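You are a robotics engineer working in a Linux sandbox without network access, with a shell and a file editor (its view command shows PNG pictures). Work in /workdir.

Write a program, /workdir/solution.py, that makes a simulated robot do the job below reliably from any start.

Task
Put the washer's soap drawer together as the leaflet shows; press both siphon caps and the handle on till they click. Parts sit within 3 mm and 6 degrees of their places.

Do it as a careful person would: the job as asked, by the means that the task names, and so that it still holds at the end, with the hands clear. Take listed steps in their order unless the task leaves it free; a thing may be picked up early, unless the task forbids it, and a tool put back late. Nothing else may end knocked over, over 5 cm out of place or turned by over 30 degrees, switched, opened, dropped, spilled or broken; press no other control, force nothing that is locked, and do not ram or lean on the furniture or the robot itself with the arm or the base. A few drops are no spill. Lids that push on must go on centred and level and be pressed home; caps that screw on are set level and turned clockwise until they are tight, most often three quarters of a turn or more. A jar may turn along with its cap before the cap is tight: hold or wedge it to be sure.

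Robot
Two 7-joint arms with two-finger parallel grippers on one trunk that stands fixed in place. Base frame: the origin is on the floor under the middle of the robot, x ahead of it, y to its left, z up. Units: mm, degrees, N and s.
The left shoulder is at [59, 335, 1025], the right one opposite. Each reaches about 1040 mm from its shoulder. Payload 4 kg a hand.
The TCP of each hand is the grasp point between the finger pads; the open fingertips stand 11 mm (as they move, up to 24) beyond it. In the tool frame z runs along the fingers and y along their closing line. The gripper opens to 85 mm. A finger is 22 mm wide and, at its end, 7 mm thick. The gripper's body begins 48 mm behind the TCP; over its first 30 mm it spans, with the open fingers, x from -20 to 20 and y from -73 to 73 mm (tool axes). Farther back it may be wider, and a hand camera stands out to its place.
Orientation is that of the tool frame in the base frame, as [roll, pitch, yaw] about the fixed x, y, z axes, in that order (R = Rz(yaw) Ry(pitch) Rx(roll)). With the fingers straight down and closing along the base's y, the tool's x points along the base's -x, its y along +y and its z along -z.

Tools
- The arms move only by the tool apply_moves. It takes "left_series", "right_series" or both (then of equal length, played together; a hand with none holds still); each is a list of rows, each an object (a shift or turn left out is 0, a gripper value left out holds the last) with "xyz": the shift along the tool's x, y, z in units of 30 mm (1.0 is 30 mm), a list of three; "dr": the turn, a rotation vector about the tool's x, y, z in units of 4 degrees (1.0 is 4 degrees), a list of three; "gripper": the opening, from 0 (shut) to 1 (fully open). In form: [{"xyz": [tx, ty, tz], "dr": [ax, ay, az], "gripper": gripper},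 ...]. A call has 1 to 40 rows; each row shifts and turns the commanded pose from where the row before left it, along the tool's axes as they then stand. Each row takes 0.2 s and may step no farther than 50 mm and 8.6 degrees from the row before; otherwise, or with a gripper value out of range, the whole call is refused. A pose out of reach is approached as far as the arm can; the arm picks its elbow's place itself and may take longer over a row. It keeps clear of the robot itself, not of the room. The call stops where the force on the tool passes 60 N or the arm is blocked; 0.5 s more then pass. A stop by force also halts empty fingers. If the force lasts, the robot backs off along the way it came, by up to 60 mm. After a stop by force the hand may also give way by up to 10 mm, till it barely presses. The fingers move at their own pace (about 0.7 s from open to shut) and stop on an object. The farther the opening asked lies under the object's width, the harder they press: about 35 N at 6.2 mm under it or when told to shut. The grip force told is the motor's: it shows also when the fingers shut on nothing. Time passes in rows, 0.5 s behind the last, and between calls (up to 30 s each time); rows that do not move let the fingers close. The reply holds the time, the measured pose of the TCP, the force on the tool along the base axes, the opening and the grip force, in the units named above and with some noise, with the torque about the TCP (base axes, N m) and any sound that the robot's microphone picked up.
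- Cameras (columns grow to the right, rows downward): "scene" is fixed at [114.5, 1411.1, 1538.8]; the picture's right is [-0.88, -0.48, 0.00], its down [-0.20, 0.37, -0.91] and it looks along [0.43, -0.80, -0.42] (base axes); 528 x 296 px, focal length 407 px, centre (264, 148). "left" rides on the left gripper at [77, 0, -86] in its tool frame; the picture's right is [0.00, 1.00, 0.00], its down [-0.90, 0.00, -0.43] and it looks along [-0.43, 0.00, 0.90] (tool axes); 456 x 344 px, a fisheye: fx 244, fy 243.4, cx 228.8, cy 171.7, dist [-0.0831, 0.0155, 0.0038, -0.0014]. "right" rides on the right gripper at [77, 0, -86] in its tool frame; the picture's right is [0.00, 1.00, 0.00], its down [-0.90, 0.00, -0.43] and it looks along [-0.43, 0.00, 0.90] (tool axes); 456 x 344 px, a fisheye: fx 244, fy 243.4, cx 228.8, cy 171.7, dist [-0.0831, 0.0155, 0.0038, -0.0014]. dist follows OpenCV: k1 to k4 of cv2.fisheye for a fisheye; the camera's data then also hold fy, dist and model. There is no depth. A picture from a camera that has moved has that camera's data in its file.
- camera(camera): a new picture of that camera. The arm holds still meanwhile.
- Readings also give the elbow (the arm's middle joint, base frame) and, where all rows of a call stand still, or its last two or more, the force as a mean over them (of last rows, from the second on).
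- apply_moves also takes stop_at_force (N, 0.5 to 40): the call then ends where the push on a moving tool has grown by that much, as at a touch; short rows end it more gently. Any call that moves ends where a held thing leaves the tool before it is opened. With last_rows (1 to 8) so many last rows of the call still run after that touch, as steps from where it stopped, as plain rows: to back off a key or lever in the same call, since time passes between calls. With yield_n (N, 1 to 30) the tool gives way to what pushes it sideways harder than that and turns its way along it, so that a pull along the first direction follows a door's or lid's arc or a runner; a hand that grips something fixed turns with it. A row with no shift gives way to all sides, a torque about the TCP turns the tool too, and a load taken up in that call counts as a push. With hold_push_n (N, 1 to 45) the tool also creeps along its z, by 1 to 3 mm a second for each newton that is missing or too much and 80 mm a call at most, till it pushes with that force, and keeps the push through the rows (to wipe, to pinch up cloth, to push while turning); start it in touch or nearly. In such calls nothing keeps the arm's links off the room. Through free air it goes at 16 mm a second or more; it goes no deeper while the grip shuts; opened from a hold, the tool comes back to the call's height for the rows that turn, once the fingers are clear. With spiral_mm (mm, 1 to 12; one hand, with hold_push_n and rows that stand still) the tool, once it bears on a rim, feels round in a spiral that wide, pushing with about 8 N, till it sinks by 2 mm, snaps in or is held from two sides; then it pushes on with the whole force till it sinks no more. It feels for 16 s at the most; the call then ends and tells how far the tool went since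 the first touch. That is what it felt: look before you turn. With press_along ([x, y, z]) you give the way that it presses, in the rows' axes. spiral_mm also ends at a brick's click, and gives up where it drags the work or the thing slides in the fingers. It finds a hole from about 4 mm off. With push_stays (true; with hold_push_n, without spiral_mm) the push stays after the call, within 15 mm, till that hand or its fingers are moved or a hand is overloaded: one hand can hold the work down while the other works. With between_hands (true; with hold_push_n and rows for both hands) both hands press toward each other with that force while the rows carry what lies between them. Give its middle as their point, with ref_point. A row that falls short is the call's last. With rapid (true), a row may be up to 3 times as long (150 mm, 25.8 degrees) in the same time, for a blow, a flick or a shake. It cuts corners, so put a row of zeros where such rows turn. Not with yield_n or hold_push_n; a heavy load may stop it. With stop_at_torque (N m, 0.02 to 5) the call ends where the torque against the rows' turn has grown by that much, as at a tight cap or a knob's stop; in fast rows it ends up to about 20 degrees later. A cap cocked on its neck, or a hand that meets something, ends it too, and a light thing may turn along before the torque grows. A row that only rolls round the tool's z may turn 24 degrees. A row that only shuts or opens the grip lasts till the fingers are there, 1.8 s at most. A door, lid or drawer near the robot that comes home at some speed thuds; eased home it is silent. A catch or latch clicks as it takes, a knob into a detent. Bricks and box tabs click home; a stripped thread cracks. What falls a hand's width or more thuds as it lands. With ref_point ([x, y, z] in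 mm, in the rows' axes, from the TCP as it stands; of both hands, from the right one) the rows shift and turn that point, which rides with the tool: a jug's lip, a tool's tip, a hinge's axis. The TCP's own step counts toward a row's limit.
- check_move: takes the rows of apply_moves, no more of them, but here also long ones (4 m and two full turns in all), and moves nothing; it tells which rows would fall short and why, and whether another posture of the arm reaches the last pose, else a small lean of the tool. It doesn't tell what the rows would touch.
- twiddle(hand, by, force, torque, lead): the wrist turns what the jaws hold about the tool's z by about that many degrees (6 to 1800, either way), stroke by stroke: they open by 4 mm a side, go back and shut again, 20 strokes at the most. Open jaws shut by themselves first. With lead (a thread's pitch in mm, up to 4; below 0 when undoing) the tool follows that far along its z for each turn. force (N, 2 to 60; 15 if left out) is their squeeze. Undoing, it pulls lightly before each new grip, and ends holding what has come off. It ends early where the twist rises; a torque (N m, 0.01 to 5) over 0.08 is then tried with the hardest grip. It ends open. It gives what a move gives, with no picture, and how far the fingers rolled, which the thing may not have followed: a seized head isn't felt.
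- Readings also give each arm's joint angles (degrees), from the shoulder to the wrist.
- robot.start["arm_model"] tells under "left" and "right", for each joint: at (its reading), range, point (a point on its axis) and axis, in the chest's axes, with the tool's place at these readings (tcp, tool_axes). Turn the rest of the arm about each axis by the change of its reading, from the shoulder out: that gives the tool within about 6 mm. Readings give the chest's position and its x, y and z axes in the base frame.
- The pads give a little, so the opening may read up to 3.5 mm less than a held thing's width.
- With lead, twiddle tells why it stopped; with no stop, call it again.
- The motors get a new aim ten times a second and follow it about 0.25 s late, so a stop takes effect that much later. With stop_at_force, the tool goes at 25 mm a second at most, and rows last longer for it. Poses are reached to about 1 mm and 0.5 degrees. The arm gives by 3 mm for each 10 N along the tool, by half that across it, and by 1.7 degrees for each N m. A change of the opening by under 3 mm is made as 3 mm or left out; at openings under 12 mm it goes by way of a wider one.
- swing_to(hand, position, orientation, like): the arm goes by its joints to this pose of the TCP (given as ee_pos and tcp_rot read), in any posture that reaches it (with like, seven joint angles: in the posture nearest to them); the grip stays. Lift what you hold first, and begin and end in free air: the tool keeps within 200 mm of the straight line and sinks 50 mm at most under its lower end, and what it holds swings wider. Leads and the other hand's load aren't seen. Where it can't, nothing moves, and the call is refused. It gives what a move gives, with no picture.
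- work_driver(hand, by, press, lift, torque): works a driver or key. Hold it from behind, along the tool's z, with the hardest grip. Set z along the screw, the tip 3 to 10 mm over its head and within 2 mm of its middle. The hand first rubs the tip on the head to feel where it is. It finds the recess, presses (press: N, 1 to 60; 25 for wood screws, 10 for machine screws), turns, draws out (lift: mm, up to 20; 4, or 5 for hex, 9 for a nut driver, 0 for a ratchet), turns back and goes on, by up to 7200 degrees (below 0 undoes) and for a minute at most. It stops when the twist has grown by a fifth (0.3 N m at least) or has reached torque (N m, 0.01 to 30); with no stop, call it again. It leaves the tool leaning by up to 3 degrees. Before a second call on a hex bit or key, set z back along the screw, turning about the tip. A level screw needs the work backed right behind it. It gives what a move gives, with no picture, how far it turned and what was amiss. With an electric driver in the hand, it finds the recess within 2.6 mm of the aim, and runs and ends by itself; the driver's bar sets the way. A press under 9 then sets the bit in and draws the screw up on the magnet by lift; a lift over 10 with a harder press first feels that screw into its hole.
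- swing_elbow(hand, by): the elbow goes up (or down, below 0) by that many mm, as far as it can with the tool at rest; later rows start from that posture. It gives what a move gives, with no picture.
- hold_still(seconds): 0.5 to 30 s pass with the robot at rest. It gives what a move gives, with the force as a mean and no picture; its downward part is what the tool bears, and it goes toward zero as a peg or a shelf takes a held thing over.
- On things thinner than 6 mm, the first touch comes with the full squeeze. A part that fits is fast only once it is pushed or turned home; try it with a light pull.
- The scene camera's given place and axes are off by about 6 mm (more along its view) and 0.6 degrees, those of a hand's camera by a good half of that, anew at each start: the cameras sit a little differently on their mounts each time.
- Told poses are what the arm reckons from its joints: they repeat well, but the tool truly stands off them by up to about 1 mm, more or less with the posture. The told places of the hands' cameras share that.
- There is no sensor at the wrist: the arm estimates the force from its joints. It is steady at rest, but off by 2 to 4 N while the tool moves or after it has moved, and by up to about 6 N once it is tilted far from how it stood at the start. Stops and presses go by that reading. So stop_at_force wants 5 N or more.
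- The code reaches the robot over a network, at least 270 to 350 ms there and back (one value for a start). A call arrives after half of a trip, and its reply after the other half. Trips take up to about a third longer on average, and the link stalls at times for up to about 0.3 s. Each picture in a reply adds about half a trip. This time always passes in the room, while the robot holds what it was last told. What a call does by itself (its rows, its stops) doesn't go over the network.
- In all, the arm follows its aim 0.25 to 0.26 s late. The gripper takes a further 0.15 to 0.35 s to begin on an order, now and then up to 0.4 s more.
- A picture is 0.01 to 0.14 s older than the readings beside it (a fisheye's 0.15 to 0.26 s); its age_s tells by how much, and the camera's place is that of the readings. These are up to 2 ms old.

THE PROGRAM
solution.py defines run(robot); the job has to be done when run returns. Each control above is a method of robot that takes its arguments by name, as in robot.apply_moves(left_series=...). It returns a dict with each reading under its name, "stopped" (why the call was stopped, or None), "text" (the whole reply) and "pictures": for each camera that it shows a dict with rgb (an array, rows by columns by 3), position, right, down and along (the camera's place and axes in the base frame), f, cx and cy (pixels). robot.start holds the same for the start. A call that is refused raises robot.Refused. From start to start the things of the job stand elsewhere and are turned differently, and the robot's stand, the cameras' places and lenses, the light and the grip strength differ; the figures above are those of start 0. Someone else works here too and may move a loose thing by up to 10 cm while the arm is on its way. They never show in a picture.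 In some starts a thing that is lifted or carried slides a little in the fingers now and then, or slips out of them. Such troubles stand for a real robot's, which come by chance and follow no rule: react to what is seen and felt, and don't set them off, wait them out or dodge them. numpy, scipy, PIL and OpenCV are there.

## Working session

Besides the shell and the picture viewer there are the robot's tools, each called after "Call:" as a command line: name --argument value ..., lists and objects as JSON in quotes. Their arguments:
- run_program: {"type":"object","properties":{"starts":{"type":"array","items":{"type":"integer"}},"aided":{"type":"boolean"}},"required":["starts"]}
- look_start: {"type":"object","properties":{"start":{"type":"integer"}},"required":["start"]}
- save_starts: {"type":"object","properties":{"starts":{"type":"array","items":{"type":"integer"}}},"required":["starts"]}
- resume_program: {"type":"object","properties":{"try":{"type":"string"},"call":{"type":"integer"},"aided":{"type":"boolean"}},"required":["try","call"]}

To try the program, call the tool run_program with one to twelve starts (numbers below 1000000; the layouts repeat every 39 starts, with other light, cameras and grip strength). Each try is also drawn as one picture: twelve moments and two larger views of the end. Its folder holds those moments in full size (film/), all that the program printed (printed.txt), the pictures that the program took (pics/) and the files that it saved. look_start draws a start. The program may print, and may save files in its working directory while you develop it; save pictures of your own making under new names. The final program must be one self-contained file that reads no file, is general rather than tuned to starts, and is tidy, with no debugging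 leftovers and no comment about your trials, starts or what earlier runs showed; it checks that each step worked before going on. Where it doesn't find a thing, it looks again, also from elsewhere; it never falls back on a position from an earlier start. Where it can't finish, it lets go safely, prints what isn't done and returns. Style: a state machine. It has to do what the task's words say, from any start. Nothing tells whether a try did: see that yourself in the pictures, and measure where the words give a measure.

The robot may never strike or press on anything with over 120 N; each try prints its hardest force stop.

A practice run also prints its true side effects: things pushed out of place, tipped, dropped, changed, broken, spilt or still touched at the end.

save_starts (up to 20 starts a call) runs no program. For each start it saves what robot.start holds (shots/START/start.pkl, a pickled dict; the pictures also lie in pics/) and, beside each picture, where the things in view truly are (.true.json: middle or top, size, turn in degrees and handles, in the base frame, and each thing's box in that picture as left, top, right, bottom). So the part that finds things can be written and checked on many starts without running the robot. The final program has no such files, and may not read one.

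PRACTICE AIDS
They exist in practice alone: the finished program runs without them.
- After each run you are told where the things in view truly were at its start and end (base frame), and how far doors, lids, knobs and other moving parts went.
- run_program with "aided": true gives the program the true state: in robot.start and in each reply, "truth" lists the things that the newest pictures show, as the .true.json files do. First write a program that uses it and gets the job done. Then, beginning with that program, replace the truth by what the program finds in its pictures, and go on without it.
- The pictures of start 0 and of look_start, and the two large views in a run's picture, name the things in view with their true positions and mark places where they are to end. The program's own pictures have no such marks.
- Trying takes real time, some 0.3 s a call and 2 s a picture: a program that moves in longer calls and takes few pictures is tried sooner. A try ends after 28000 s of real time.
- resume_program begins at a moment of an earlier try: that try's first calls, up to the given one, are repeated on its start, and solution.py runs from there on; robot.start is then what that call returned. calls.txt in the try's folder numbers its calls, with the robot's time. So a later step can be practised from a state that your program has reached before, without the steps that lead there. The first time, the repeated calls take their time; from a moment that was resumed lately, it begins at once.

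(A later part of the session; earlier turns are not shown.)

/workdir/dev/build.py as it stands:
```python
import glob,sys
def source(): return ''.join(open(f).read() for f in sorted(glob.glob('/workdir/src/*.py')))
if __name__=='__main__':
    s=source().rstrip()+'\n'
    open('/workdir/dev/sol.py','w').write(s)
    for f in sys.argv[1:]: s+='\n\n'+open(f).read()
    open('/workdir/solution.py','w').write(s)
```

Call:
run_program --starts '[85,86,87,88,89,90,91,92,93,94,95,96]' --aided true

```text
start 85: the program ran to its end; ended at 1287 s after 434 calls; force stops 0; side effects: soapdrawer siphon1 on the floor; picture: runs/045_start85/film.png
truly, at the start (base frame, mm): long divider middle [478.0, -70.0, 785.0], turned -90.0 degrees; short divider middle [663.0, -260.0, 784.0], turned -90.0 degrees; gel flap middle [663.0, -340.0, 784.0], turned -90.0 degrees; sieve middle [563.0, -260.0, 784.0], turned -90.0 degrees; short divider middle [563.0, -340.0, 784.0], turned -90.0 degrees; softener cover middle [521.0, 134.0, 763.0], turned 103.0 degrees; front panel middle [628.0, 250.0, 790.0], turned 180.0 degrees; siphon cap middle [599.0, -420.0, 751.0], turned -110.0 degrees; siphon cap middle [691.0, -413.0, 751.0], turned -9.0 degrees; drawer handle middle [525.0, -64.0, 758.0], turned -101.0 degrees; soap drawer job board middle [578.0, -50.0, 752.0], turned -90.0 degrees; soap drawer shell middle [633.0, -66.0, 778.0], turned -90.0 degrees
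truly, at the end (base frame, mm): long divider middle [478.0, -70.0, 785.0], turned -90.0 degrees; short divider middle [663.0, -260.0, 784.0], turned -90.0 degrees; gel flap middle [663.0, -340.0, 784.0], turned -90.0 degrees; sieve middle [563.0, -260.0, 784.0], turned -90.0 degrees; short divider middle [563.0, -340.0, 784.0], turned -90.0 degrees; softener cover middle [521.0, 134.0, 763.0], turned 103.0 degrees; front panel middle [628.0, 250.0, 790.0], turned 180.0 degrees; siphon cap middle [599.0, -420.0, 751.0], turned -110.0 degrees; drawer handle middle [525.0, -64.0, 758.0], turned -101.0 degrees
set_down: the siphon cap left the fingers
take_stock: the siphon cap is nowhere to be seen
take_stock: the siphon cap is nowhere to be seen
take_stock: the siphon cap is nowhere to be seen
take_stock: the siphon cap is nowhere to be seen
take_stock: the siphon cap is nowhere to be seen
take_stock: the siphon cap is nowhere to be seen
take_stock: the siphon cap is nowhere to be seen
take_stock: the siphon cap is nowhere to be seen
take_stock: the siphon cap is nowhere to be seen
Not done: siphon cap, siphon cap, long divider, short divider, short divider, sieve, gel flap, softener cover, front panel, handle

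start 86: the program ran to its end; ended at 1317 s after 546 calls; force stops 0; side effects: none; picture: runs/045_start86/film.png
truly, at the start (base frame, mm): long divider middle [528.0, 30.0, 785.0], turned -90.0 degrees; short divider middle [713.0, -160.0, 784.0], turned -90.0 degrees; gel flap middle [713.0, -240.0, 784.0], turned -90.0 degrees; sieve middle [613.0, -160.0, 784.0], turned -90.0 degrees; short divider middle [613.0, -240.0, 784.0], turned -90.0 degrees; softener cover middle [555.0, 223.0, 763.0], turned 4.0 degrees; front panel middle [678.0, 350.0, 790.0], turned 180.0 degrees; siphon cap middle [591.0, -281.0, 761.0], turned 134.0 degrees; siphon cap middle [649.0, -210.0, 761.0], turned 18.0 degrees; drawer handle middle [588.0, 299.0, 758.0], turned -13.0 degrees; soap drawer job board middle [628.0, 50.0, 752.0], turned -90.0 degrees; soap drawer shell middle [683.0, 34.0, 778.0], turned -90.0 degrees
truly, at the end (base frame, mm): long divider middle [683.0, 29.0, 789.0], turned -90.0 degrees; short divider middle [649.0, 49.0, 788.0], turned -89.0 degrees; gel flap middle [716.0, 69.0, 788.0], turned -90.0 degrees; sieve middle [717.0, -56.0, 788.0], turned -90.0 degrees; short divider middle [648.0, -21.0, 788.0], turned -90.0 degrees; softener cover middle [649.0, 99.0, 813.0], turned -90.0 degrees; front panel middle [683.0, 158.0, 790.0], turned -180.0 degrees; siphon cap middle [649.0, 14.0, 775.0], turned 71.0 degrees; siphon cap middle [649.0, 79.0, 775.0], turned -42.0 degrees; drawer handle middle [683.0, 177.0, 795.0], turned -180.0 degrees
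aim: the short divider left the fingers
back_out: the softener cover does not go in
The drawer is put together.

start 87: the program ran to its end; ended at 1169 s after 484 calls; force stops 0; side effects: none; picture: runs/045_start87/film.png
truly, at the start (base frame, mm): long divider middle [528.0, -120.0, 785.0], turned -90.0 degrees; short divider middle [713.0, -310.0, 784.0], turned -90.0 degrees; gel flap middle [713.0, -390.0, 784.0], turned -90.0 degrees; sieve middle [613.0, -310.0, 784.0], turned -90.0 degrees; short divider middle [613.0, -390.0, 784.0], turned -90.0 degrees; softener cover middle [532.0, 183.0, 763.0], turned 177.0 degrees; front panel middle [678.0, 200.0, 790.0], turned 180.0 degrees; siphon cap middle [687.0, -423.0, 761.0], turned 16.0 degrees; siphon cap middle [723.0, -358.0, 761.0], turned -159.0 degrees; drawer handle middle [716.0, 71.0, 758.0], turned 178.0 degrees; soap drawer job board middle [628.0, -100.0, 752.0], turned -90.0 degrees; soap drawer shell middle [683.0, -116.0, 778.0], turned -90.0 degrees
truly, at the end (base frame, mm): long divider middle [684.0, -121.0, 789.0], turned -90.0 degrees; short divider middle [650.0, -101.0, 788.0], turned -90.0 degrees; gel flap middle [718.0, -80.0, 788.0], turned -90.0 degrees; sieve middle [718.0, -206.0, 788.0], turned -90.0 degrees; short divider middle [650.0, -171.0, 788.0], turned -90.0 degrees; softener cover middle [650.0, -51.0, 813.0], turned -90.0 degrees; front panel middle [684.0, 8.0, 790.0], turned -180.0 degrees; siphon cap middle [650.0, -71.0, 775.0], turned 120.0 degrees; siphon cap middle [650.0, -136.0, 775.0], turned 45.0 degrees; drawer handle middle [684.0, 27.0, 795.0], turned -180.0 degrees
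The drawer is put together.

start 88: the program ran to its end; ended at 1314 s after 529 calls; force stops 0; side effects: none; picture: runs/045_start88/film.png
truly, at the start (base frame, mm): long divider middle [378.0, -70.0, 785.0], turned -90.0 degrees; short divider middle [563.0, -260.0, 784.0], turned -90.0 degrees; gel flap middle [563.0, -340.0, 784.0], turned -90.0 degrees; sieve middle [463.0, -260.0, 784.0], turned -90.0 degrees; short divider middle [463.0, -340.0, 784.0], turned -90.0 degrees; softener cover middle [381.0, 116.0, 763.0], turned -151.0 degrees; front panel middle [528.0, 250.0, 790.0], turned 180.0 degrees; siphon cap middle [339.0, -119.0, 761.0], turned 176.0 degrees; siphon cap middle [356.0, -414.0, 751.0], turned 108.0 degrees; drawer handle middle [373.0, 208.0, 758.0], turned 19.0 degrees; soap drawer job board middle [478.0, -50.0, 752.0], turned -90.0 degrees; soap drawer shell middle [533.0, -66.0, 778.0], turned -90.0 degrees; soap drawer leaflet middle [735.0, -50.0, 873.0], turned -90.0 degrees
truly, at the end (base frame, mm): long divider middle [533.0, -70.0, 789.0], turned -90.0 degrees; short divider middle [499.0, -50.0, 788.0], turned -89.0 degrees; gel flap middle [567.0, -30.0, 788.0], turned -90.0 degrees; sieve middle [568.0, -156.0, 788.0], turned -90.0 degrees; short divider middle [500.0, -120.0, 788.0], turned -90.0 degrees; softener cover middle [499.0, -1.0, 813.0], turned -90.0 degrees; front panel middle [533.0, 58.0, 790.0], turned -180.0 degrees; siphon cap middle [500.0, -86.0, 775.0], turned -130.0 degrees; drawer handle middle [533.0, 77.0, 795.0], turned -180.0 degrees
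The drawer is put together.

start 89: the program ran to its end; ended at 1081 s after 454 calls; force stops 0; side effects: none; picture: runs/045_start89/film.png
truly, at the start (base frame, mm): long divider middle [428.0, -20.0, 785.0], turned -90.0 degrees; short divider middle [613.0, -210.0, 784.0], turned -90.0 degrees; gel flap middle [613.0, -290.0, 784.0], turned -90.0 degrees; sieve middle [513.0, -210.0, 784.0], turned -90.0 degrees; short divider middle [513.0, -290.0, 784.0], turned -90.0 degrees; softener cover middle [433.0, 226.0, 763.0], turned -90.0 degrees; front panel middle [578.0, 300.0, 790.0], turned 180.0 degrees; siphon cap middle [533.0, -333.0, 760.0], turned -25.0 degrees; siphon cap middle [394.0, -287.0, 761.0], turned -17.0 degrees; drawer handle middle [546.0, 171.0, 758.0], turned 155.0 degrees; soap drawer shell middle [583.0, -16.0, 778.0], turned -90.0 degrees; soap drawer job board middle [528.0, 0.0, 752.0], turned -90.0 degrees; soap drawer leaflet middle [785.0, 0.0, 873.0], turned -90.0 degrees
truly, at the end (base frame, mm): long divider middle [582.0, -22.0, 789.0], turned -90.0 degrees; short divider middle [548.0, -1.0, 788.0], turned -90.0 degrees; gel flap middle [616.0, 19.0, 788.0], turned -89.0 degrees; sieve middle [617.0, -106.0, 788.0], turned -89.0 degrees; short divider middle [548.0, -71.0, 788.0], turned -90.0 degrees; softener cover middle [548.0, 49.0, 813.0], turned -90.0 degrees; front panel middle [582.0, 108.0, 790.0], turned -180.0 degrees; siphon cap middle [548.0, -36.0, 775.0], turned 13.0 degrees; siphon cap middle [548.0, 29.0, 775.0], turned -105.0 degrees; drawer handle middle [582.0, 127.0, 795.0], turned -180.0 degrees
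The drawer is put together.

start 90: the program ran to its end; ended at 1202 s after 499 calls; force stops 0; side effects: none; picture: runs/045_start90/film.png
truly, at the start (base frame, mm): long divider middle [378.0, 30.0, 785.0], turned -90.0 degrees; short divider middle [563.0, -160.0, 784.0], turned -90.0 degrees; gel flap middle [563.0, -240.0, 784.0], turned -90.0 degrees; sieve middle [463.0, -160.0, 784.0], turned -90.0 degrees; short divider middle [463.0, -240.0, 784.0], turned -90.0 degrees; softener cover middle [371.0, 378.0, 761.0], turned -178.0 degrees; front panel middle [528.0, 350.0, 790.0], turned 180.0 degrees; siphon cap middle [431.0, 165.0, 761.0], turned -85.0 degrees; siphon cap middle [427.0, -200.0, 761.0], turned -119.0 degrees; drawer handle middle [492.0, 271.0, 758.0], turned -139.0 degrees; soap drawer shell middle [533.0, 34.0, 778.0], turned -90.0 degrees; soap drawer job board middle [478.0, 50.0, 752.0], turned -90.0 degrees; soap drawer leaflet middle [735.0, 50.0, 873.0], turned -90.0 degrees
truly, at the end (base frame, mm): long divider middle [532.0, 29.0, 789.0], turned -90.0 degrees; short divider middle [498.0, 49.0, 788.0], turned 90.0 degrees; gel flap middle [566.0, 69.0, 788.0], turned 90.0 degrees; sieve middle [566.0, -56.0, 788.0], turned -90.0 degrees; short divider middle [498.0, -21.0, 788.0], turned -90.0 degrees; softener cover middle [498.0, 99.0, 813.0], turned -90.0 degrees; front panel middle [533.0, 158.0, 790.0], turned -180.0 degrees; siphon cap middle [498.0, 79.0, 775.0], turned -32.0 degrees; siphon cap middle [498.0, 14.0, 775.0], turned 76.0 degrees; drawer handle middle [533.0, 177.0, 795.0], turned -180.0 degrees
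The drawer is put together.

start 91: the program ran to its end; ended at 1419 s after 533 calls; force stops 0; side effects: none; picture: runs/045_start91/film.png
truly, at the start (base frame, mm): long divider middle [428.0, -20.0, 785.0], turned -90.0 degrees; short divider middle [613.0, -210.0, 784.0], turned -90.0 degrees; gel flap middle [613.0, -290.0, 784.0], turned -90.0 degrees; sieve middle [513.0, -210.0, 784.0], turned -90.0 degrees; short divider middle [513.0, -290.0, 784.0], turned -90.0 degrees; softener cover middle [453.0, 210.0, 763.0], turned -179.0 degrees; front panel middle [578.0, 300.0, 790.0], turned 180.0 degrees; siphon cap middle [398.0, -332.0, 761.0], turned -41.0 degrees; siphon cap middle [485.0, -85.0, 761.0], turned -33.0 degrees; drawer handle middle [588.0, 210.0, 770.0], turned 0.0 degrees; soap drawer shell middle [583.0, -16.0, 778.0], turned -90.0 degrees; soap drawer job board middle [528.0, 0.0, 752.0], turned -90.0 degrees
truly, at the end (base frame, mm): long divider middle [583.0, -21.0, 789.0], turned -90.0 degrees; short divider middle [549.0, -1.0, 788.0], turned -90.0 degrees; gel flap middle [617.0, 19.0, 788.0], turned -89.0 degrees; sieve middle [617.0, -106.0, 788.0], turned -90.0 degrees; short divider middle [548.0, -71.0, 788.0], turned -90.0 degrees; softener cover middle [549.0, 49.0, 813.0], turned -90.0 degrees; front panel middle [583.0, 108.0, 790.0], turned -180.0 degrees; siphon cap middle [549.0, 29.0, 775.0], turned 132.0 degrees; siphon cap middle [549.0, -36.0, 775.0], turned 16.0 degrees; drawer handle middle [583.0, 127.0, 795.0], turned -180.0 degrees
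back_out: the long divider does not go in
The drawer is put together.

start 92: the program ran to its end; ended at 1133 s after 469 calls; force stops 0; side effects: none; picture: runs/045_start92/film.png
truly, at the start (base frame, mm): long divider middle [378.0, -120.0, 785.0], turned -90.0 degrees; short divider middle [563.0, -310.0, 784.0], turned -90.0 degrees; gel flap middle [563.0, -390.0, 784.0], turned -90.0 degrees; sieve middle [463.0, -310.0, 784.0], turned -90.0 degrees; short divider middle [463.0, -390.0, 784.0], turned -90.0 degrees; softener cover middle [380.0, 172.0, 763.0], turned 165.0 degrees; front panel middle [528.0, 200.0, 790.0], turned 180.0 degrees; siphon cap middle [397.0, -474.0, 751.0], turned 165.0 degrees; siphon cap middle [512.0, -339.0, 761.0], turned -19.0 degrees; drawer handle middle [488.0, 77.0, 758.0], turned -55.0 degrees; soap drawer job board middle [478.0, -100.0, 752.0], turned -90.0 degrees; soap drawer shell middle [533.0, -116.0, 778.0], turned -90.0 degrees; soap drawer leaflet middle [735.0, -100.0, 873.0], turned -90.0 degrees
truly, at the end (base frame, mm): long divider middle [534.0, -121.0, 789.0], turned -90.0 degrees; short divider middle [500.0, -101.0, 788.0], turned -90.0 degrees; gel flap middle [568.0, -81.0, 788.0], turned -90.0 degrees; sieve middle [567.0, -206.0, 788.0], turned -90.0 degrees; short divider middle [499.0, -170.0, 788.0], turned -90.0 degrees; softener cover middle [500.0, -52.0, 813.0], turned -90.0 degrees; front panel middle [533.0, 8.0, 790.0], turned 180.0 degrees; siphon cap middle [499.0, -136.0, 775.0], turned -52.0 degrees; drawer handle middle [533.0, 27.0, 795.0], turned 180.0 degrees
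The drawer is put together.

start 93: the program ran to its end; ended at 1040 s after 443 calls; force stops 0; side effects: none; picture: runs/045_start93/film.png
truly, at the start (base frame, mm): long divider middle [528.0, -20.0, 785.0], turned -90.0 degrees; short divider middle [713.0, -210.0, 784.0], turned -90.0 degrees; gel flap middle [713.0, -290.0, 784.0], turned -90.0 degrees; sieve middle [613.0, -210.0, 784.0], turned -90.0 degrees; short divider middle [613.0, -290.0, 784.0], turned -90.0 degrees; softener cover middle [535.0, 169.0, 763.0], turned -69.0 degrees; front panel middle [678.0, 300.0, 790.0], turned 180.0 degrees; siphon cap middle [582.0, -362.0, 751.0], turned -89.0 degrees; siphon cap middle [493.0, -172.0, 761.0], turned 147.0 degrees; drawer handle middle [552.0, 315.0, 758.0], turned -109.0 degrees; soap drawer job board middle [628.0, 0.0, 752.0], turned -90.0 degrees; soap drawer shell middle [683.0, -16.0, 778.0], turned -90.0 degrees
truly, at the end (base frame, mm): long divider middle [684.0, -21.0, 789.0], turned -90.0 degrees; short divider middle [651.0, -1.0, 788.0], turned -90.0 degrees; gel flap middle [718.0, 18.0, 788.0], turned -89.0 degrees; sieve middle [718.0, -106.0, 788.0], turned -90.0 degrees; short divider middle [651.0, -71.0, 788.0], turned -90.0 degrees; softener cover middle [650.0, 49.0, 813.0], turned -90.0 degrees; front panel middle [684.0, 108.0, 790.0], turned -180.0 degrees; siphon cap middle [650.0, 29.0, 775.0], turned -153.0 degrees; siphon cap middle [650.0, -36.0, 775.0], turned 115.0 degrees; drawer handle middle [684.0, 127.0, 795.0], turned -180.0 degrees
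The drawer is put together.

start 94: the program ran to its end; ended at 1288 s after 503 calls; force stops 0; side effects: none; picture: runs/045_start94/film.png
truly, at the start (base frame, mm): long divider middle [478.0, 30.0, 785.0], turned -90.0 degrees; short divider middle [663.0, -160.0, 784.0], turned -90.0 degrees; gel flap middle [663.0, -240.0, 784.0], turned -90.0 degrees; sieve middle [563.0, -160.0, 784.0], turned -90.0 degrees; short divider middle [563.0, -240.0, 784.0], turned -90.0 degrees; softener cover middle [487.0, 342.0, 763.0], turned 98.0 degrees; front panel middle [628.0, 350.0, 790.0], turned 180.0 degrees; siphon cap middle [695.0, -319.0, 751.0], turned -119.0 degrees; siphon cap middle [660.0, -198.0, 761.0], turned 0.0 degrees; drawer handle middle [524.0, 224.0, 758.0], turned -163.0 degrees; soap drawer job board middle [578.0, 50.0, 752.0], turned -90.0 degrees; soap drawer shell middle [633.0, 34.0, 778.0], turned -90.0 degrees
truly, at the end (base frame, mm): long divider middle [634.0, 28.0, 789.0], turned -90.0 degrees; short divider middle [600.0, 49.0, 788.0], turned -90.0 degrees; gel flap middle [669.0, 68.0, 788.0], turned -89.0 degrees; sieve middle [668.0, -57.0, 788.0], turned -90.0 degrees; short divider middle [600.0, -21.0, 788.0], turned -91.0 degrees; softener cover middle [600.0, 98.0, 813.0], turned -90.0 degrees; front panel middle [635.0, 158.0, 790.0], turned 180.0 degrees; siphon cap middle [600.0, 14.0, 775.0], turned -176.0 degrees; siphon cap middle [600.0, 79.0, 775.0], turned -11.0 degrees; drawer handle middle [635.0, 177.0, 795.0], turned -180.0 degrees
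The drawer is put together.

start 95: the program ran to its end; ended at 1358 s after 561 calls; force stops 0; side effects: none; picture: runs/045_start95/film.png
truly, at the start (base frame, mm): long divider middle [478.0, -70.0, 785.0], turned -90.0 degrees; short divider middle [663.0, -260.0, 784.0], turned -90.0 degrees; gel flap middle [663.0, -340.0, 784.0], turned -90.0 degrees; sieve middle [563.0, -260.0, 784.0], turned -90.0 degrees; short divider middle [563.0, -340.0, 784.0], turned -90.0 degrees; softener cover middle [469.0, 159.0, 763.0], turned -99.0 degrees; front panel middle [628.0, 250.0, 790.0], turned 180.0 degrees; siphon cap middle [582.0, -406.0, 756.0], turned -135.0 degrees; siphon cap middle [532.0, -170.0, 761.0], turned 90.0 degrees; drawer handle middle [598.0, 155.0, 767.0], turned 64.0 degrees; soap drawer shell middle [633.0, -66.0, 778.0], turned -90.0 degrees; soap drawer job board middle [578.0, -50.0, 752.0], turned -90.0 degrees
truly, at the end (base frame, mm): long divider middle [633.0, -72.0, 789.0], turned -90.0 degrees; short divider middle [599.0, -51.0, 788.0], turned -90.0 degrees; gel flap middle [667.0, -31.0, 788.0], turned -89.0 degrees; sieve middle [668.0, -156.0, 788.0], turned -89.0 degrees; short divider middle [600.0, -121.0, 788.0], turned -90.0 degrees; softener cover middle [599.0, -2.0, 813.0], turned -90.0 degrees; front panel middle [633.0, 58.0, 790.0], turned -180.0 degrees; siphon cap middle [599.0, -86.0, 775.0], turned 178.0 degrees; siphon cap middle [599.0, -21.0, 775.0], turned -8.0 degrees; drawer handle middle [633.0, 77.0, 795.0], turned -180.0 degrees
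take: the siphon cap left the fingers
take: the sieve left the fingers
set_down: the handle left the fingers
The drawer is put together.

start 96: the program ran to its end; ended at 1407 s after 561 calls; force stops 0; side effects: none; picture: runs/045_start96/film.png
truly, at the start (base frame, mm): long divider middle [328.0, 30.0, 785.0], turned -90.0 degrees; short divider middle [513.0, -160.0, 784.0], turned -90.0 degrees; gel flap middle [513.0, -240.0, 784.0], turned -90.0 degrees; sieve middle [413.0, -160.0, 784.0], turned -90.0 degrees; short divider middle [413.0, -240.0, 784.0], turned -90.0 degrees; softener cover middle [333.0, 276.0, 763.0], turned -90.0 degrees; front panel middle [478.0, 350.0, 790.0], turned 180.0 degrees; siphon cap middle [351.0, -212.0, 761.0], turned 131.0 degrees; siphon cap middle [547.0, -278.0, 761.0], turned -30.0 degrees; drawer handle middle [367.0, 71.0, 758.0], turned 86.0 degrees; soap drawer leaflet middle [682.0, 65.0, 873.0], turned -90.0 degrees; soap drawer shell middle [483.0, 34.0, 778.0], turned -90.0 degrees; soap drawer job board middle [428.0, 50.0, 752.0], turned -90.0 degrees
truly, at the end (base frame, mm): long divider middle [483.0, 29.0, 789.0], turned -90.0 degrees; short divider middle [449.0, 49.0, 788.0], turned -90.0 degrees; gel flap middle [516.0, 69.0, 788.0], turned -90.0 degrees; sieve middle [517.0, -56.0, 788.0], turned -90.0 degrees; short divider middle [449.0, -21.0, 788.0], turned -90.0 degrees; softener cover middle [449.0, 99.0, 813.0], turned -90.0 degrees; front panel middle [482.0, 158.0, 790.0], turned -180.0 degrees; siphon cap middle [448.0, 79.0, 775.0], turned 28.0 degrees; siphon cap middle [449.0, 14.0, 775.0], turned -37.0 degrees; drawer handle middle [482.0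, 177.0, 795.0], turned -180.0 degrees
take: the gel flap left the fingers
reach: the gel flap is not where it was
aim: the softener cover left the fingers
back_out: the front panel does not go in
The drawer is put together.
```

```bash
cd /workdir/dev; ./lg 045_start85 "== find \[" 190 | head -24; echo; for r in 86 91 96; do echo "--- $r"; grep -n -B14 -A22 "does not go in" /workdir/runs/045_start$r/log.txt | grep -v "== \(choose_part\|size_up\|done\|recover\)" | sed 's/head pan, tilt: \[[^]]*\]\( | \)\?//; s/\.0\([],]\)/\1/g; s/the force on the tool changed by as much as was asked.*/FORCE/; s/{.stop_at_force.: \([0-9]*\)}/s\1/' | cut -c1-210 | grep "gauge\|call . [0-9]* s1[24]\|!!\|plan"; done
```

```text
== find [siphon cap] t=90 cpu=49 views=12 call=39
  spot siphon cap True [115.9, -363.4, 1.1] [0.09, 1, 0] [0.84] [2.2, -0.1, -0] [12, 13]
  bore 12 0.0
  bore 13 -1.0
  plan right shift w 22.0 tilts [12, 12] slack [41, 27] room [8, 8] to [-116, -241, 11]
== reach [siphon cap] t=132 cpu=55 views=14 call=45
  reach [0.89] [-0.3, -0, 2.4, -0.1, 0.4, 0] [-0.2, 0.1, -0]
   call r 7 s11 F [1, 1, -0] open 21.5 43.8  
== find [siphon cap] t=181 cpu=56 views=15 call=63
  spot siphon cap True [-101.1, -251.3, 11] [0, 1, 0.01] [0.91] [-0.7, 0.2, -0.2] [15, 16]
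  bore 15 0.0
  bore 16 1.0
  plan right shift w 22.0 tilts [31, 60] slack [37, 32] room [8, 8] to [-100, 300, 0]
== reach [siphon cap] t=202 cpu=60 views=17 call=71
  reach [0.88] [0.1, -0.2, -0.2, -0.3, -0.3, -0] [-0.9, 0.3, -0.1]
   call r 7 s11 F [2, 1, 0] open 21.2 44.0  
   call r 32  F [3, 0, 1] open 0.0 33.2  stopped in row 20 (right hand): the held thing left the tool; the commanded pose is now the measured one
!! set_down: the siphon cap left the fingers
   call r 3  F [3, 0, 1] open 0.0 33.7  heard: thud
== find [siphon cap] t=232 cpu=61 views=18 call=84
  spot siphon cap False [-104.9, 109.7, 21.1]  [0] [-126.2, 480.2, 19.9] [18, 19]
== look_round [siphon cap] t=242 cpu=63 views=20 call=90
  spot siphon cap False None  [0]  [18, 19, 20, 21]
== search [siphon cap] t=262 cpu=66 views=23 call=99

--- 86
286-  gauge softener cover 0.8 moved [-1, 0, -0.4, -0.1, -0.3, -0.1] to place [-3.3, 0.1, 24.3, 0.1, -0.3, 0.2] shell [0, 0, 0, 0, -0, -0] [-0.4, -0.3, -0.6] [76, 77]
289-   call l 14 s12 F [-4, 0, -0] open 12.0 28.5 [0.4, 0.1, 5.7, 0.1, -0.1, -0.3] 
290-   call l 4 s14 F [-3, 1, 5] open 12.0 28.9 [0.4, 0.6, 4.4, 0.2, -0.5, -0.3] 
293:!! back_out: the softener cover does not go in
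296-  gauge softener cover 0.87 moved [-0.9, -0.1, -2.9, -0.4, 2.8, -0] to place [-3.9, -0.7, 22.4, -0.2, 2.6, -0.3] shell [0, -0, -0, 0, 0, 0] [-0.1, -0.1, -0.5] [78, 79]
300-   call l 14 s12 F [-2, 2, -2] open 12.0 29.1 [0.1, 0.1, 4, -0.2, 0.1, 0.2] 
301-   call l 4 s14 F [-0, 2, 1] open 12.0 28.7 [-0.3, 0.2, 0.4, -0.3, 0.2, 0.2] 
304-  gauge softener cover 0.85 moved [-0.6, 0.2, -0.1, -0.1, 0.3, 0.1] to place [-0.6, 0.3, -0.1, -0.1, 0.2, 0.1] shell [-0.1, -0, 0, 0, -0, -0] [-0.3, -0.1, -0.7] [80, 81]
311-  plan left final w 8 tilts [10, 10] slack [27, 31] room [8, 5.1] to [55, 113, -0]
--- 91
161-  gauge long divider 0.73 moved [0, -0, -0.8, -0, -0.3, -0.1] to place [2.1, 0, 69.1, 0.3, -2.6, -0.4] shell [0.2, 0.1, -0.1, -0, -0, -0] [-0, 0.2, -1.2] [44, 45]
164-   call r 20 s12 F [1, -2, 1] open 4.0 37.7 [-0.2, 0.2, 43.4, 0.2, -0.1, -0.4] 
165-   call r 17 s14 F [-2, -2, 11] open 4.0 38.8 [0.2, -0.7, 4.6, -0.1, -0.8, -0.2] 
168:!! back_out: the long divider does not go in
171-  gauge long divider 0.75 moved [-0.2, 0, -5.9, 0, 0.6, -0] to place [2.3, 0.1, 63.5, -0.1, -1.8, -0.1] shell [0.1, 0.1, -0.1, -0, -0, -0] [0, 0.5, -1.8] [46, 47]
174-   call r 20 s12 F [-0, -2, 3] open 4.0 38.7 [-0.9, 0.4, 44, -0.2, 0.2, -0.1] 
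175-   call r 17 s14 F [2, 1, 3] open 4.0 38.2 [-0.6, -0, -1, -0.3, -0.1, -0.1] 
178-  gauge long divider 0.81 moved [0.5, 0.3, 0.4, 0.4, -0, -0] to place [0.5, 0.3, 0.4, 0.4, -0, -0.1] shell [0, -0.1, -0, -0, -0, 0] [0.3, -0.2, 0.2] [48, 49]
185-  plan right final w 4 tilts [1, 0] slack [36, 40] room [8, 8] to [21, -1, 4]
--- 96
317-  gauge front panel 0.89 moved [-0.5, 0.5, -0.3, 0.3, -0.1, -0.2] to place [2.4, 2.9, 71.1, 0.4, 3.9, -0.3] shell [0, -0.1, 0, 0, -0, 0] [-0.6, 0.4, 1.3] [86, 87]
321-   call l 29 s12 F [-0, 1, 0] open 7.9 21.3 [-0.9, -0.5, 40.4, 0.1, -0, -0] 
322-   call l 16 s14 F [-2, 4, 12] open 7.9 22.0 [-0.7, -0, 5.3, 0.1, 0.1, -0] 
325:!! back_out: the front panel does not go in
328-  gauge front panel 0.94 moved [0.6, 0.2, -4.3, 0.3, -0.3, 0.1] to place [1.9, 2.7, 66.8, 0.2, 3.7, -0] shell [0, -0.1, -0.1, 0, 0, 0] [-0.5, 0.6, 0.9] [88, 89]
332-   call l 29 s12 F [-1, 1, -1] open 7.9 21.9 [-0.6, -0.6, 40.8, 0.1, -0, 0.1] 
333-   call l 16 s14 F [0, 0, 2] open 7.9 21.4 [-0.6, -0.5, 1.1, 0.1, -0.1, 0.1] 
336-  gauge front panel 0.91 moved [-0.1, -0.4, 0.7, 0.2, -0.4, -0] to place [-0.2, -0.4, 0.7, 0.2, -0.4, -0] shell [0.1, 0, -0.1, 0, -0, 0] [0.3, 0.5, 1.1] [90, 91]
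343-  plan right shift w 14 tilts [9, 10] slack [21, 23] room [8, 8] to [-91, -135, 8]
```

```bash
cd /workdir/runs; ls | sed 's/_start.*//' | sort | uniq -c | tail -22 | tr '\n' ' '; echo; for d in 03[0-9]_* 04[0-9]_*; do [ -f $d/log.txt ] || continue; grep -A14 "siphon cap left the fingers\|DROP siphon" $d/log.txt | grep "!!\|DROP\|spot siphon\|thud" | sed 's/head pan, tilt: \[[^]]*\]\( | \)\?//' | cut -c1-110 | sed "s/^/$d /" | awk '/left the fingers|DROP/{n=0} n<4{print} {n++}' | grep -v "let fall"; done | sed 's/call . 3  F.*heard/ /; s/siphon //g' | head -120
```

```text
      1 024       1 025       1 026       1 027       1 028       1 029       1 030       1 031       1 032       1 033       1 034       1 035      12 036       1 037       1 038      12 039       1 040       1 041      12 042      12 043      12 044      12 045 
036_start1 !! set_down: the cap left the fingers
036_start1     : thud
036_start1   spot cap False [-184.9, 522.7, 7.2]  [0.0] [-40.4, -18.6, 745.2] [15, 16]
036_start1   spot cap False None  [0.0]  [15, 16, 17, 18]
036_start18 !! aim: the cap left the fingers
036_start18   spot cap False [-37.3, -141.8, 19.1]  [0.0] [-17.7, 13.6, 8.0] [33, 34]
036_start18   spot cap True [-19.9, -155.2, 11.1] [0.0, 1.0, -0.02] [0.0, 0.92, 0.92, 0.91, 0.8, 0.78] [-0.3, 0.1, 
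036_start18 !! aim: the cap left the fingers
036_start18   spot cap False [-15.8, -99.7, 74.9]  [0.0] [24.9, 44.6, 55.8] [45, 46]
036_start18   spot cap True [-40.4, -145.5, 19.0] [0.0, 0.01, -1.0] [0.0, 0.9, 0.89, 0.89, 0.89, 0.89] [0.2, -1.1, 
036_start18   spot cap True [-40.4, -145.0, 18.9] [0.0, -0.0, -1.0] [0.92] [0.2, -0.7, -0.2] [50, 51]
043_start48 !! set_down: the cap left the fingers
043_start48   spot cap False [25.1, -254.9, 11.5]  [0.0] [-17.6, 0.8, 0.2] [25, 26]
043_start48   spot cap True [43.4, -255.6, 11.0] [-0.0, 1.0, -0.01] [0.0, 0.83, 0.83, 0.83, 0.83, 0.95, 0.95] [0.8,
043_start59 !! set_down: the cap left the fingers
043_start59     : thud, thud, thud, thud
043_start59   spot cap False [-110.6, -226.5, 18.4]  [0.0] [-131.9, -256.8, -7.4] [28, 29]
043_start59   spot cap False None  [0.0]  [28, 29, 30, 31]
044_start63 ## DROP cap 10 28 [-84.0, -86.0, 122.6]
044_start63   spot cap False [-84.0, -86.0, 62.9]  [0.0] [-43.0, 22.7, 51.8] [23, 24]
044_start63   spot cap True [-40.7, -108.8, 11.0] [0.0, 1.0, -0.02] [0.0, 0.77, 0.79, 0.77, 0.88, 0.88, 0.75] [0.4,
044_start63 ## DROP cap 3 21 [-62.9, 66.3, 78.7]
044_start63   spot cap True [-65.6, 66.9, 11.0] [0.0, 1.0, -0.01] [0.89] [0.3, 0.6, -0.1] [46, 47]
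044_start64 ## DROP cap 15 23 [-12.0, -44.4, 107.3]
044_start64   spot cap False [-12.0, -44.4, 23.3]  [0.0] [40.1, 32.4, 12.3] [18, 19]
044_start64   spot cap True [-52.2, -76.4, 11.1] [-0.14, 0.99, -0.01] [0.0, 0.84, 0.83, 0.84, 0.84, 0.72, 0.72] [-0
044_start64 ## DROP cap 8 19 [-76.6, -113.2, 111.1]
044_start64   spot cap False [-76.6, -113.2, 11.0]  [0.03] [-3.5, -12.4, 0.0] [39, 40]
044_start64   spot cap True [-72.1, -99.0, 11.6] [0.13, 0.99, 0.01] [0.01, 0.75, 0.74, 0.74, 0.75, 0.73, 0.75] [0.9
044_start65 ## DROP cap 29 49 [-34.9, -261.4, 100.8]
044_start65   spot cap False [-34.9, -261.4, 14.5]  [0.0] [-23.1, 1.5, 3.0] [15, 16]
044_start65   spot cap True [-11.6, -263.3, 10.9] [0.0, 1.0, -0.0] [0.0, 0.84, 0.84, 0.84, 0.84, 0.93, 0.93] [0.2, 
044_start65 ## DROP cap 13 17 [22.0, -35.3, 106.9]
044_start65   spot cap False [22.0, -35.2, 22.8]  [0.0] [0.8, 45.7, 7.2] [40, 41]
044_start65   spot cap True [20.4, -81.0, 14.8] [0.0, 1.0, -0.0] [0.0, 0.87, 0.87, 0.87, 0.87, 0.77, 0.78] [-0.8, -
044_start66 ## DROP cap 11 45 [-68.9, -323.3, 88.2]
044_start66   spot cap False [-68.9, -323.3, 18.6]  [0.0] [6.0, 52.1, 17.7] [15, 16]
044_start66   spot cap True [-73.1, -377.0, 0.6] [-0.0, 1.0, 0.01] [0.0, 0.96, 0.96, 0.96, 0.96, 0.82, 0.82] [2.0, 
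044_start67 ## DROP cap 9 35 [-4.7, -308.0, 209.8]
044_start67   spot cap False [-4.7, -307.9, 80.1]  [0.0] [10.0, 65.1, 78.5] [15, 16]
044_start67   spot cap False None  [0.0]  [15, 16, 17, 18]
044_start78 ## DROP cap 29 34 [-99.4, -250.3, 74.0]
044_start78   spot cap False [-99.4, -250.3, 19.7]  [0.0] [32.3, 8.6, 9.4] [18, 19]
044_start78   spot cap True [-132.3, -259.1, 10.9] [0.1, 0.99, -0.01] [0.0, 0.82, 0.82, 0.83, 0.93, 0.94, 0.92] [-0
044_start79 ## DROP cap 16 32 [-57.6, 78.7, 68.0]
044_start79   spot cap False [-57.6, 78.7, 20.9]  [0.05] [13.4, 13.1, 9.6] [15, 16]
044_start79   spot cap True [-70.1, 65.5, 11.9] [0.0, 1.0, -0.01] [0.08, 0.77, 0.78, 0.77, 0.77, 0.88, 0.87] [0.8, 
044_start79 !! set_down: the cap left the fingers
044_start79   spot cap False [-40.2, -369.8, 2.9]  [0.0] [67.3, -5.4, 1.7] [60, 61]
044_start79   spot cap True [-107.9, -364.5, 1.1] [0.13, 0.99, 0.0] [0.0, 0.9, 0.9, 0.91, 0.91, 0.86, 0.87] [-0.4, 
044_start79   spot cap True [-108.1, -364.1, 1.0] [0.13, 0.99, 0.01] [0.9] [-0.6, 0.4, -0.2] [65, 66]
044_start80 ## DROP cap 8 30 [-31.4, -226.1, 152.4]
044_start80   spot cap False [-31.4, -226.1, 24.3]  [0.0] [13.9, 31.8, 12.7] [15, 16]
044_start80   spot cap True [-45.6, -257.4, 11.5] [0.0, 1.0, -0.01] [0.0, 0.86, 0.86, 0.86, 0.87, 0.72, 0.72] [-0.2
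044_start81 ## DROP cap 8 20 [-13.2, -244.6, 111.3]
044_start81   spot cap False [-13.3, -244.6, 11.0]  [0.0] [-16.4, 1.1, 0.2] [15, 16]
044_start81   spot cap True [3.7, -245.7, 11.0] [-0.11, 0.99, 0.0] [0.0, 0.77, 0.75, 0.77, 0.83, 0.81, 0.81] [0.6, 
044_start82 ## DROP cap 24 38 [-102.5, -229.6, 49.8]
044_start82   spot cap False [-102.5, -229.6, 21.4]  [0.07] [-7.5, 10.3, 10.0] [18, 19]
044_start82   spot cap True [-96.0, -240.0, 10.9] [0.0, 1.0, -0.0] [0.11, 0.86, 0.85, 0.85, 0.85, 0.68, 0.7] [-1.1,
044_start82 ## DROP cap 11 30 [-87.8, -223.4, 71.9]
044_start82   spot cap False [-87.8, -223.4, 20.3]  [0.0] [-11.8, 7.5, 8.9] [36, 37]
044_start82   spot cap True [-75.6, -230.9, 11.0] [0.1, 0.99, -0.0] [0.0, 0.76, 0.75, 0.75, 0.66, 0.73, 0.65] [0.3,
044_start83 ## DROP cap 10 27 [-61.0, -161.7, 107.1]
044_start83   spot cap False [-61.0, -161.6, 19.7]  [0.0] [13.9, 5.6, 8.5] [18, 19]
044_start83   spot cap True [-74.9, -166.8, 10.9] [0.0, 1.0, -0.01] [0.0, 0.94, 0.94, 0.94, 0.95, 0.78, 0.79] [-0.1
044_start83 ## DROP cap 3 20 [127.2, -325.7, 84.4]
044_start83   spot cap False [127.1, -325.7, 11.0]  [0.0] [106.0, -354.4, -14.2] [36, 37]
044_start83   spot cap False None  [0.0]  [36, 37, 38, 39]
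044_start84 ## DROP cap 16 30 [-32.4, -97.0, 106.1]
044_start84   spot cap False [-32.4, -97.0, 29.8]  [0.0] [-0.6, 54.1, 18.5] [26, 27]
044_start84   spot cap True [-32.0, -150.4, 10.9] [0.13, 0.99, 0.0] [0.0, 0.85, 0.85, 0.69, 0.86, 0.67, 0.71] [-0.1
045_start85 !! set_down: the cap left the fingers
045_start85     : thud
045_start85   spot cap False [-104.9, 109.7, 21.1]  [0.0] [-126.2, 480.2, 19.9] [18, 19]
045_start85   spot cap False None  [0.0]  [18, 19, 20, 21]
045_start95 !! take: the cap left the fingers
045_start95   spot cap True [-98.2, -295.2, 10.9] [0.0, 1.0, -0.01] [0.84] [0.7, -0.1, -0.1] [21, 22]
```

```bash
cd /workdir/dev; cat t_rand.py; cat t_plan.py | head -50; cat offline.py
```

```text
from t_syn import *
kind,n,seed=sys.argv[1],int(sys.argv[2]),int(sys.argv[3]); R=np.random.default_rng(seed)
for i in range(n):
    s=int(R.choice([1,4,7,9,12,13,18,20,22,23,24,25]))
    b=bench_for(s); k=dict(gap=1,cap=1,long=2,plate=3,flap=6,cover=7,panel=8,handle=9,inshell=5)[kind]; p=b.parts[k]
    for q in b.parts[:k]: q.pose=q.place
    g=b.ground(p)
    while True:
        x,y=(R.uniform(-85,-30),R.uniform(-130,100)) if kind=='gap' else (R.uniform(70,110),R.uniform(-100,60)) if kind=='inshell' else (R.uniform(-60,130),R.uniform(-300,-150)) if kind in ('flap','plate') else (R.uniform(-130,130),R.uniform(-330,330))
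        yaw=R.uniform(0,360) if kind!='inshell' else R.choice([0,180]); rest=p.rests[R.integers(len(p.rests))] if kind not in('gap','cap') else p.rests[0]
        if kind=='cover' and R.random()<.6: rest=turn(Y,180+R.choice([-25,18]))
        P=g.settle(p.shape,[pose(b.on_board(x,y))@turn(Z,yaw)@rest@pose(-p.shape.middle)])[0]
        h=carry(P,p.shape.hull)
        if h[:,2].min()<(755 if kind=='inshell' else 751) and clearance(h[h[:,2]>754.5] if kind=='inshell' else h,b.things(p,b.board,b.table))>0.2: break
    p.pose=P
    print(s,int(x),int(y),int(yaw),show(b,p),flush=True)
from offline import *
for s in [int(a) for a in sys.argv[1:]]:
    b,V=ready(s)
    for p in sorted(b.parts,key=lambda p:(p.rack is None or p.name=='handle',-len(p.shape.hull))): b.spot(p,V)
    print('start',s)
    for p in b.parts:
        if p.pose is None: print('  ',p.name,'not found'); continue
        if isinstance(p,Cap): print('   bore',[round(float(p.bore(v,b.things(p))),1) for v in V]); p.orient(V,b.things(p))
        for k in range(3):
            t0=time.time(); pl=plan_for(b,p)
            if pl is None: print('  ',p.name,'NO PLAN',round(time.time()-t0,1)); break
            t=p.pose@pl.grip.hold; u=pl.place@pl.grip.hold
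            print('  ',p.name,pl.arm.name,pl.final,pl.grip.width,np.round([angle(t[:3,2],-Z),angle(u[:3,2],-Z)]),pl.arm.slack([t,u]).round(),np.round([finger_room(b,p,p.pose,pl.grip,pl.gap),finger_room(b,p,pl.place,pl.grip,0)],1),carry(inverse(b.board.pose),pl.place[:3,3]).round(),round(time.time()-t0,1))
            p.pose=pl.place
            if pl.final or p.topples(): break
        p.pose=p.place
import build,pickle,glob,json,time,sys,os
exec(build.source())
def truth(s):
    T={}
    for c in ['scene','left','right']:
        for t in json.load(open(f'/workdir/shots/{s}/pics/000_{c}.true.json'))['things']: T[(t['name'],tuple(t['centre']))]=t
    return list(T.values())
class Fake:
    def __init__(s,start): s.start=start
def load(d):
    recs=pickle.load(open(d+'/views.pkl','rb'))
    b=Bench(Fake(recs[0]['readings'])); V=[]
    for r in recs:
        b.readings.update(r['readings']); arm=b.arms[r['arm']=='right']
        V.append(b.view({'pictures':{r['arm']:r['pic']}},arm))
    return b,V
def draw(views,bodies,out,cols=3,s=1.4,imgs=None,others=()):
    ims=[]
    for i,v in enumerate(views):
        a=cv2.resize((v.rgb if imgs is None else imgs[i]).astype(np.uint8),None,fx=s,fy=s,interpolation=cv2.INTER_CUBIC)
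        for b in bodies:
            p,_=v.edges(b,list(bodies)+list(others))
            for u in v.project(carry(b.pose,p)): cv2.circle(a,tuple(int(x*16) for x in (u+.5)*s-.5),8,(255,0,255),-1,shift=4)
        ims.append(a)
    while len(ims)%cols: ims.append(ims[0]*0)
    cv2.imwrite(out,np.vstack([np.hstack(ims[i:i+cols]) for i in range(0,len(ims),cols)])[:,:,::-1])
DIRS={int(d.split('start')[1]):d for d in sorted(glob.glob('/workdir/runs/00[67]_*')) if len(pickle.load(open(d+'/views.pkl','rb')))>5}
np.set_printoptions(suppress=True,linewidth=200)
def ready(s):
    k=pickle.load(open('/workdir/dev/kit.pkl','rb'))[s]; b,V=load(DIRS[s])
    b.shell.pose,b.leaflet.pose=k['shell'],k['leaflet']; b.lay_out(b.shell.pose@inverse(SHELL_STANDS))
    for a,m,w in zip(b.arms,k['mounts'],k['white']): a.mount,a.white=m,w
    for v,d in zip(V,k['drift']): v.drift=d
    for p in b.parts:
        if p.rack is not None: p.pose=b.board.pose@p.rack
    return b,V[2:]
def replay(name,i):
    """bench as it stood at view i of a traced run, and all views up to then"""
    d=glob.glob(f'/workdir/runs/*{name}')[0]; recs=pickle.load(open(d+'/views.pkl','rb'))
    b=Bench(Fake(recs[0]['readings'])); V=[]
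    for r in recs[:i+1]:
        b.readings.update(r['readings']); arm=b.arms[r['arm']=='right']
        V.append(b.view({'pictures':{r['arm']:r['pic']}},arm))
    k=recs[i]['snap']; b.lay_out(k['board']); b.shell.pose,b.leaflet.pose=k['shell'],k['leaflet']
    for p,(q,f) in zip(b.parts,k['parts']): p.pose,p.fitted=q,f
    for a,m,w,l in zip(b.arms,k['mounts'],k['white'],k['loads']):
        a.mount,a.white,a.aim=m,w,a.tool
        if l: a.load,a.hold=b.parts[l[0]],l[1]
    return b,V
def crop(v,c,half=60,n=400,bodies=(),others=()):
    f=frame_of(c,c-v.eye,-Z+0.01*X); g=np.linspace(-half,half,n)
    P=carry(f,np.stack(np.meshgrid(g,g,[0.]),-1)[:,:,0])
    im=np.ascontiguousarray(sample(v.rgb,v.project(P),cv2.INTER_CUBIC).clip(0,255).astype(np.uint8))
    e=carry(inverse(f),v.eye)
    for b in bodies:
        p,_=v.edges(b,list(bodies)+list(others)); q=carry(inverse(f)@b.pose,p); q=e+(q-e)*(-e[2]/(q[:,2:]-e[2]))
        for u in (q[:,:2]+half)/(2*half)*(n-1): cv2.circle(im,tuple(int(x*16) for x in u),14,(255,0,255),-1,cv2.LINE_AA,shift=4)
    return im
def sheet(ims,cols=4,out='/workdir/tmp/a.png'):
    ims=list(ims)
    while len(ims)%cols: ims.append(ims[0]*0)
    cv2.imwrite(out,np.vstack([np.hstack(ims[i:i+cols]) for i in range(0,len(ims),cols)])[:,:,::-1])
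import io,re
def thaw(run,call,state):
    """job as it stood at a state of a traced run"""
    d=glob.glob(f'/workdir/runs/*{run}')[0]
    S=[s for s in pickle.load(open(d+'/states.pkl','rb')) if s[0]==call and s[1]==state][-1]
    N=int(re.findall(rf'== {state} .*views=(\d+) call={call}\n',open(d+'/log.txt').read())[-1])
    recs=pickle.load(open(d+'/views.pkl','rb')); job=Job(Fake(recs[N-1]['readings'])); b=job.bench
    objs=[job,b,*b.arms,b.board,b.table,b.racks,b.shell,b.leaflet,b.surrounds,*b.parts]
    class U(pickle.Unpickler):
        def persistent_load(self,t): return objs[t[1]] if t[0]=='obj' else globals()[t[1]](*t[2]) if t[0]=='nt' else None
    for o,x in zip(objs,U(io.BytesIO(S[2])).load()): vars(o).update(x)
    for a in b.arms:
        b.readings[a.name+'_ee_pos']=a.aim[:3,3]; b.readings[a.name+'_tcp_rot']=Rotation.from_matrix(a.aim[:3,:3]).as_euler('xyz',degrees=True)
    return job
```

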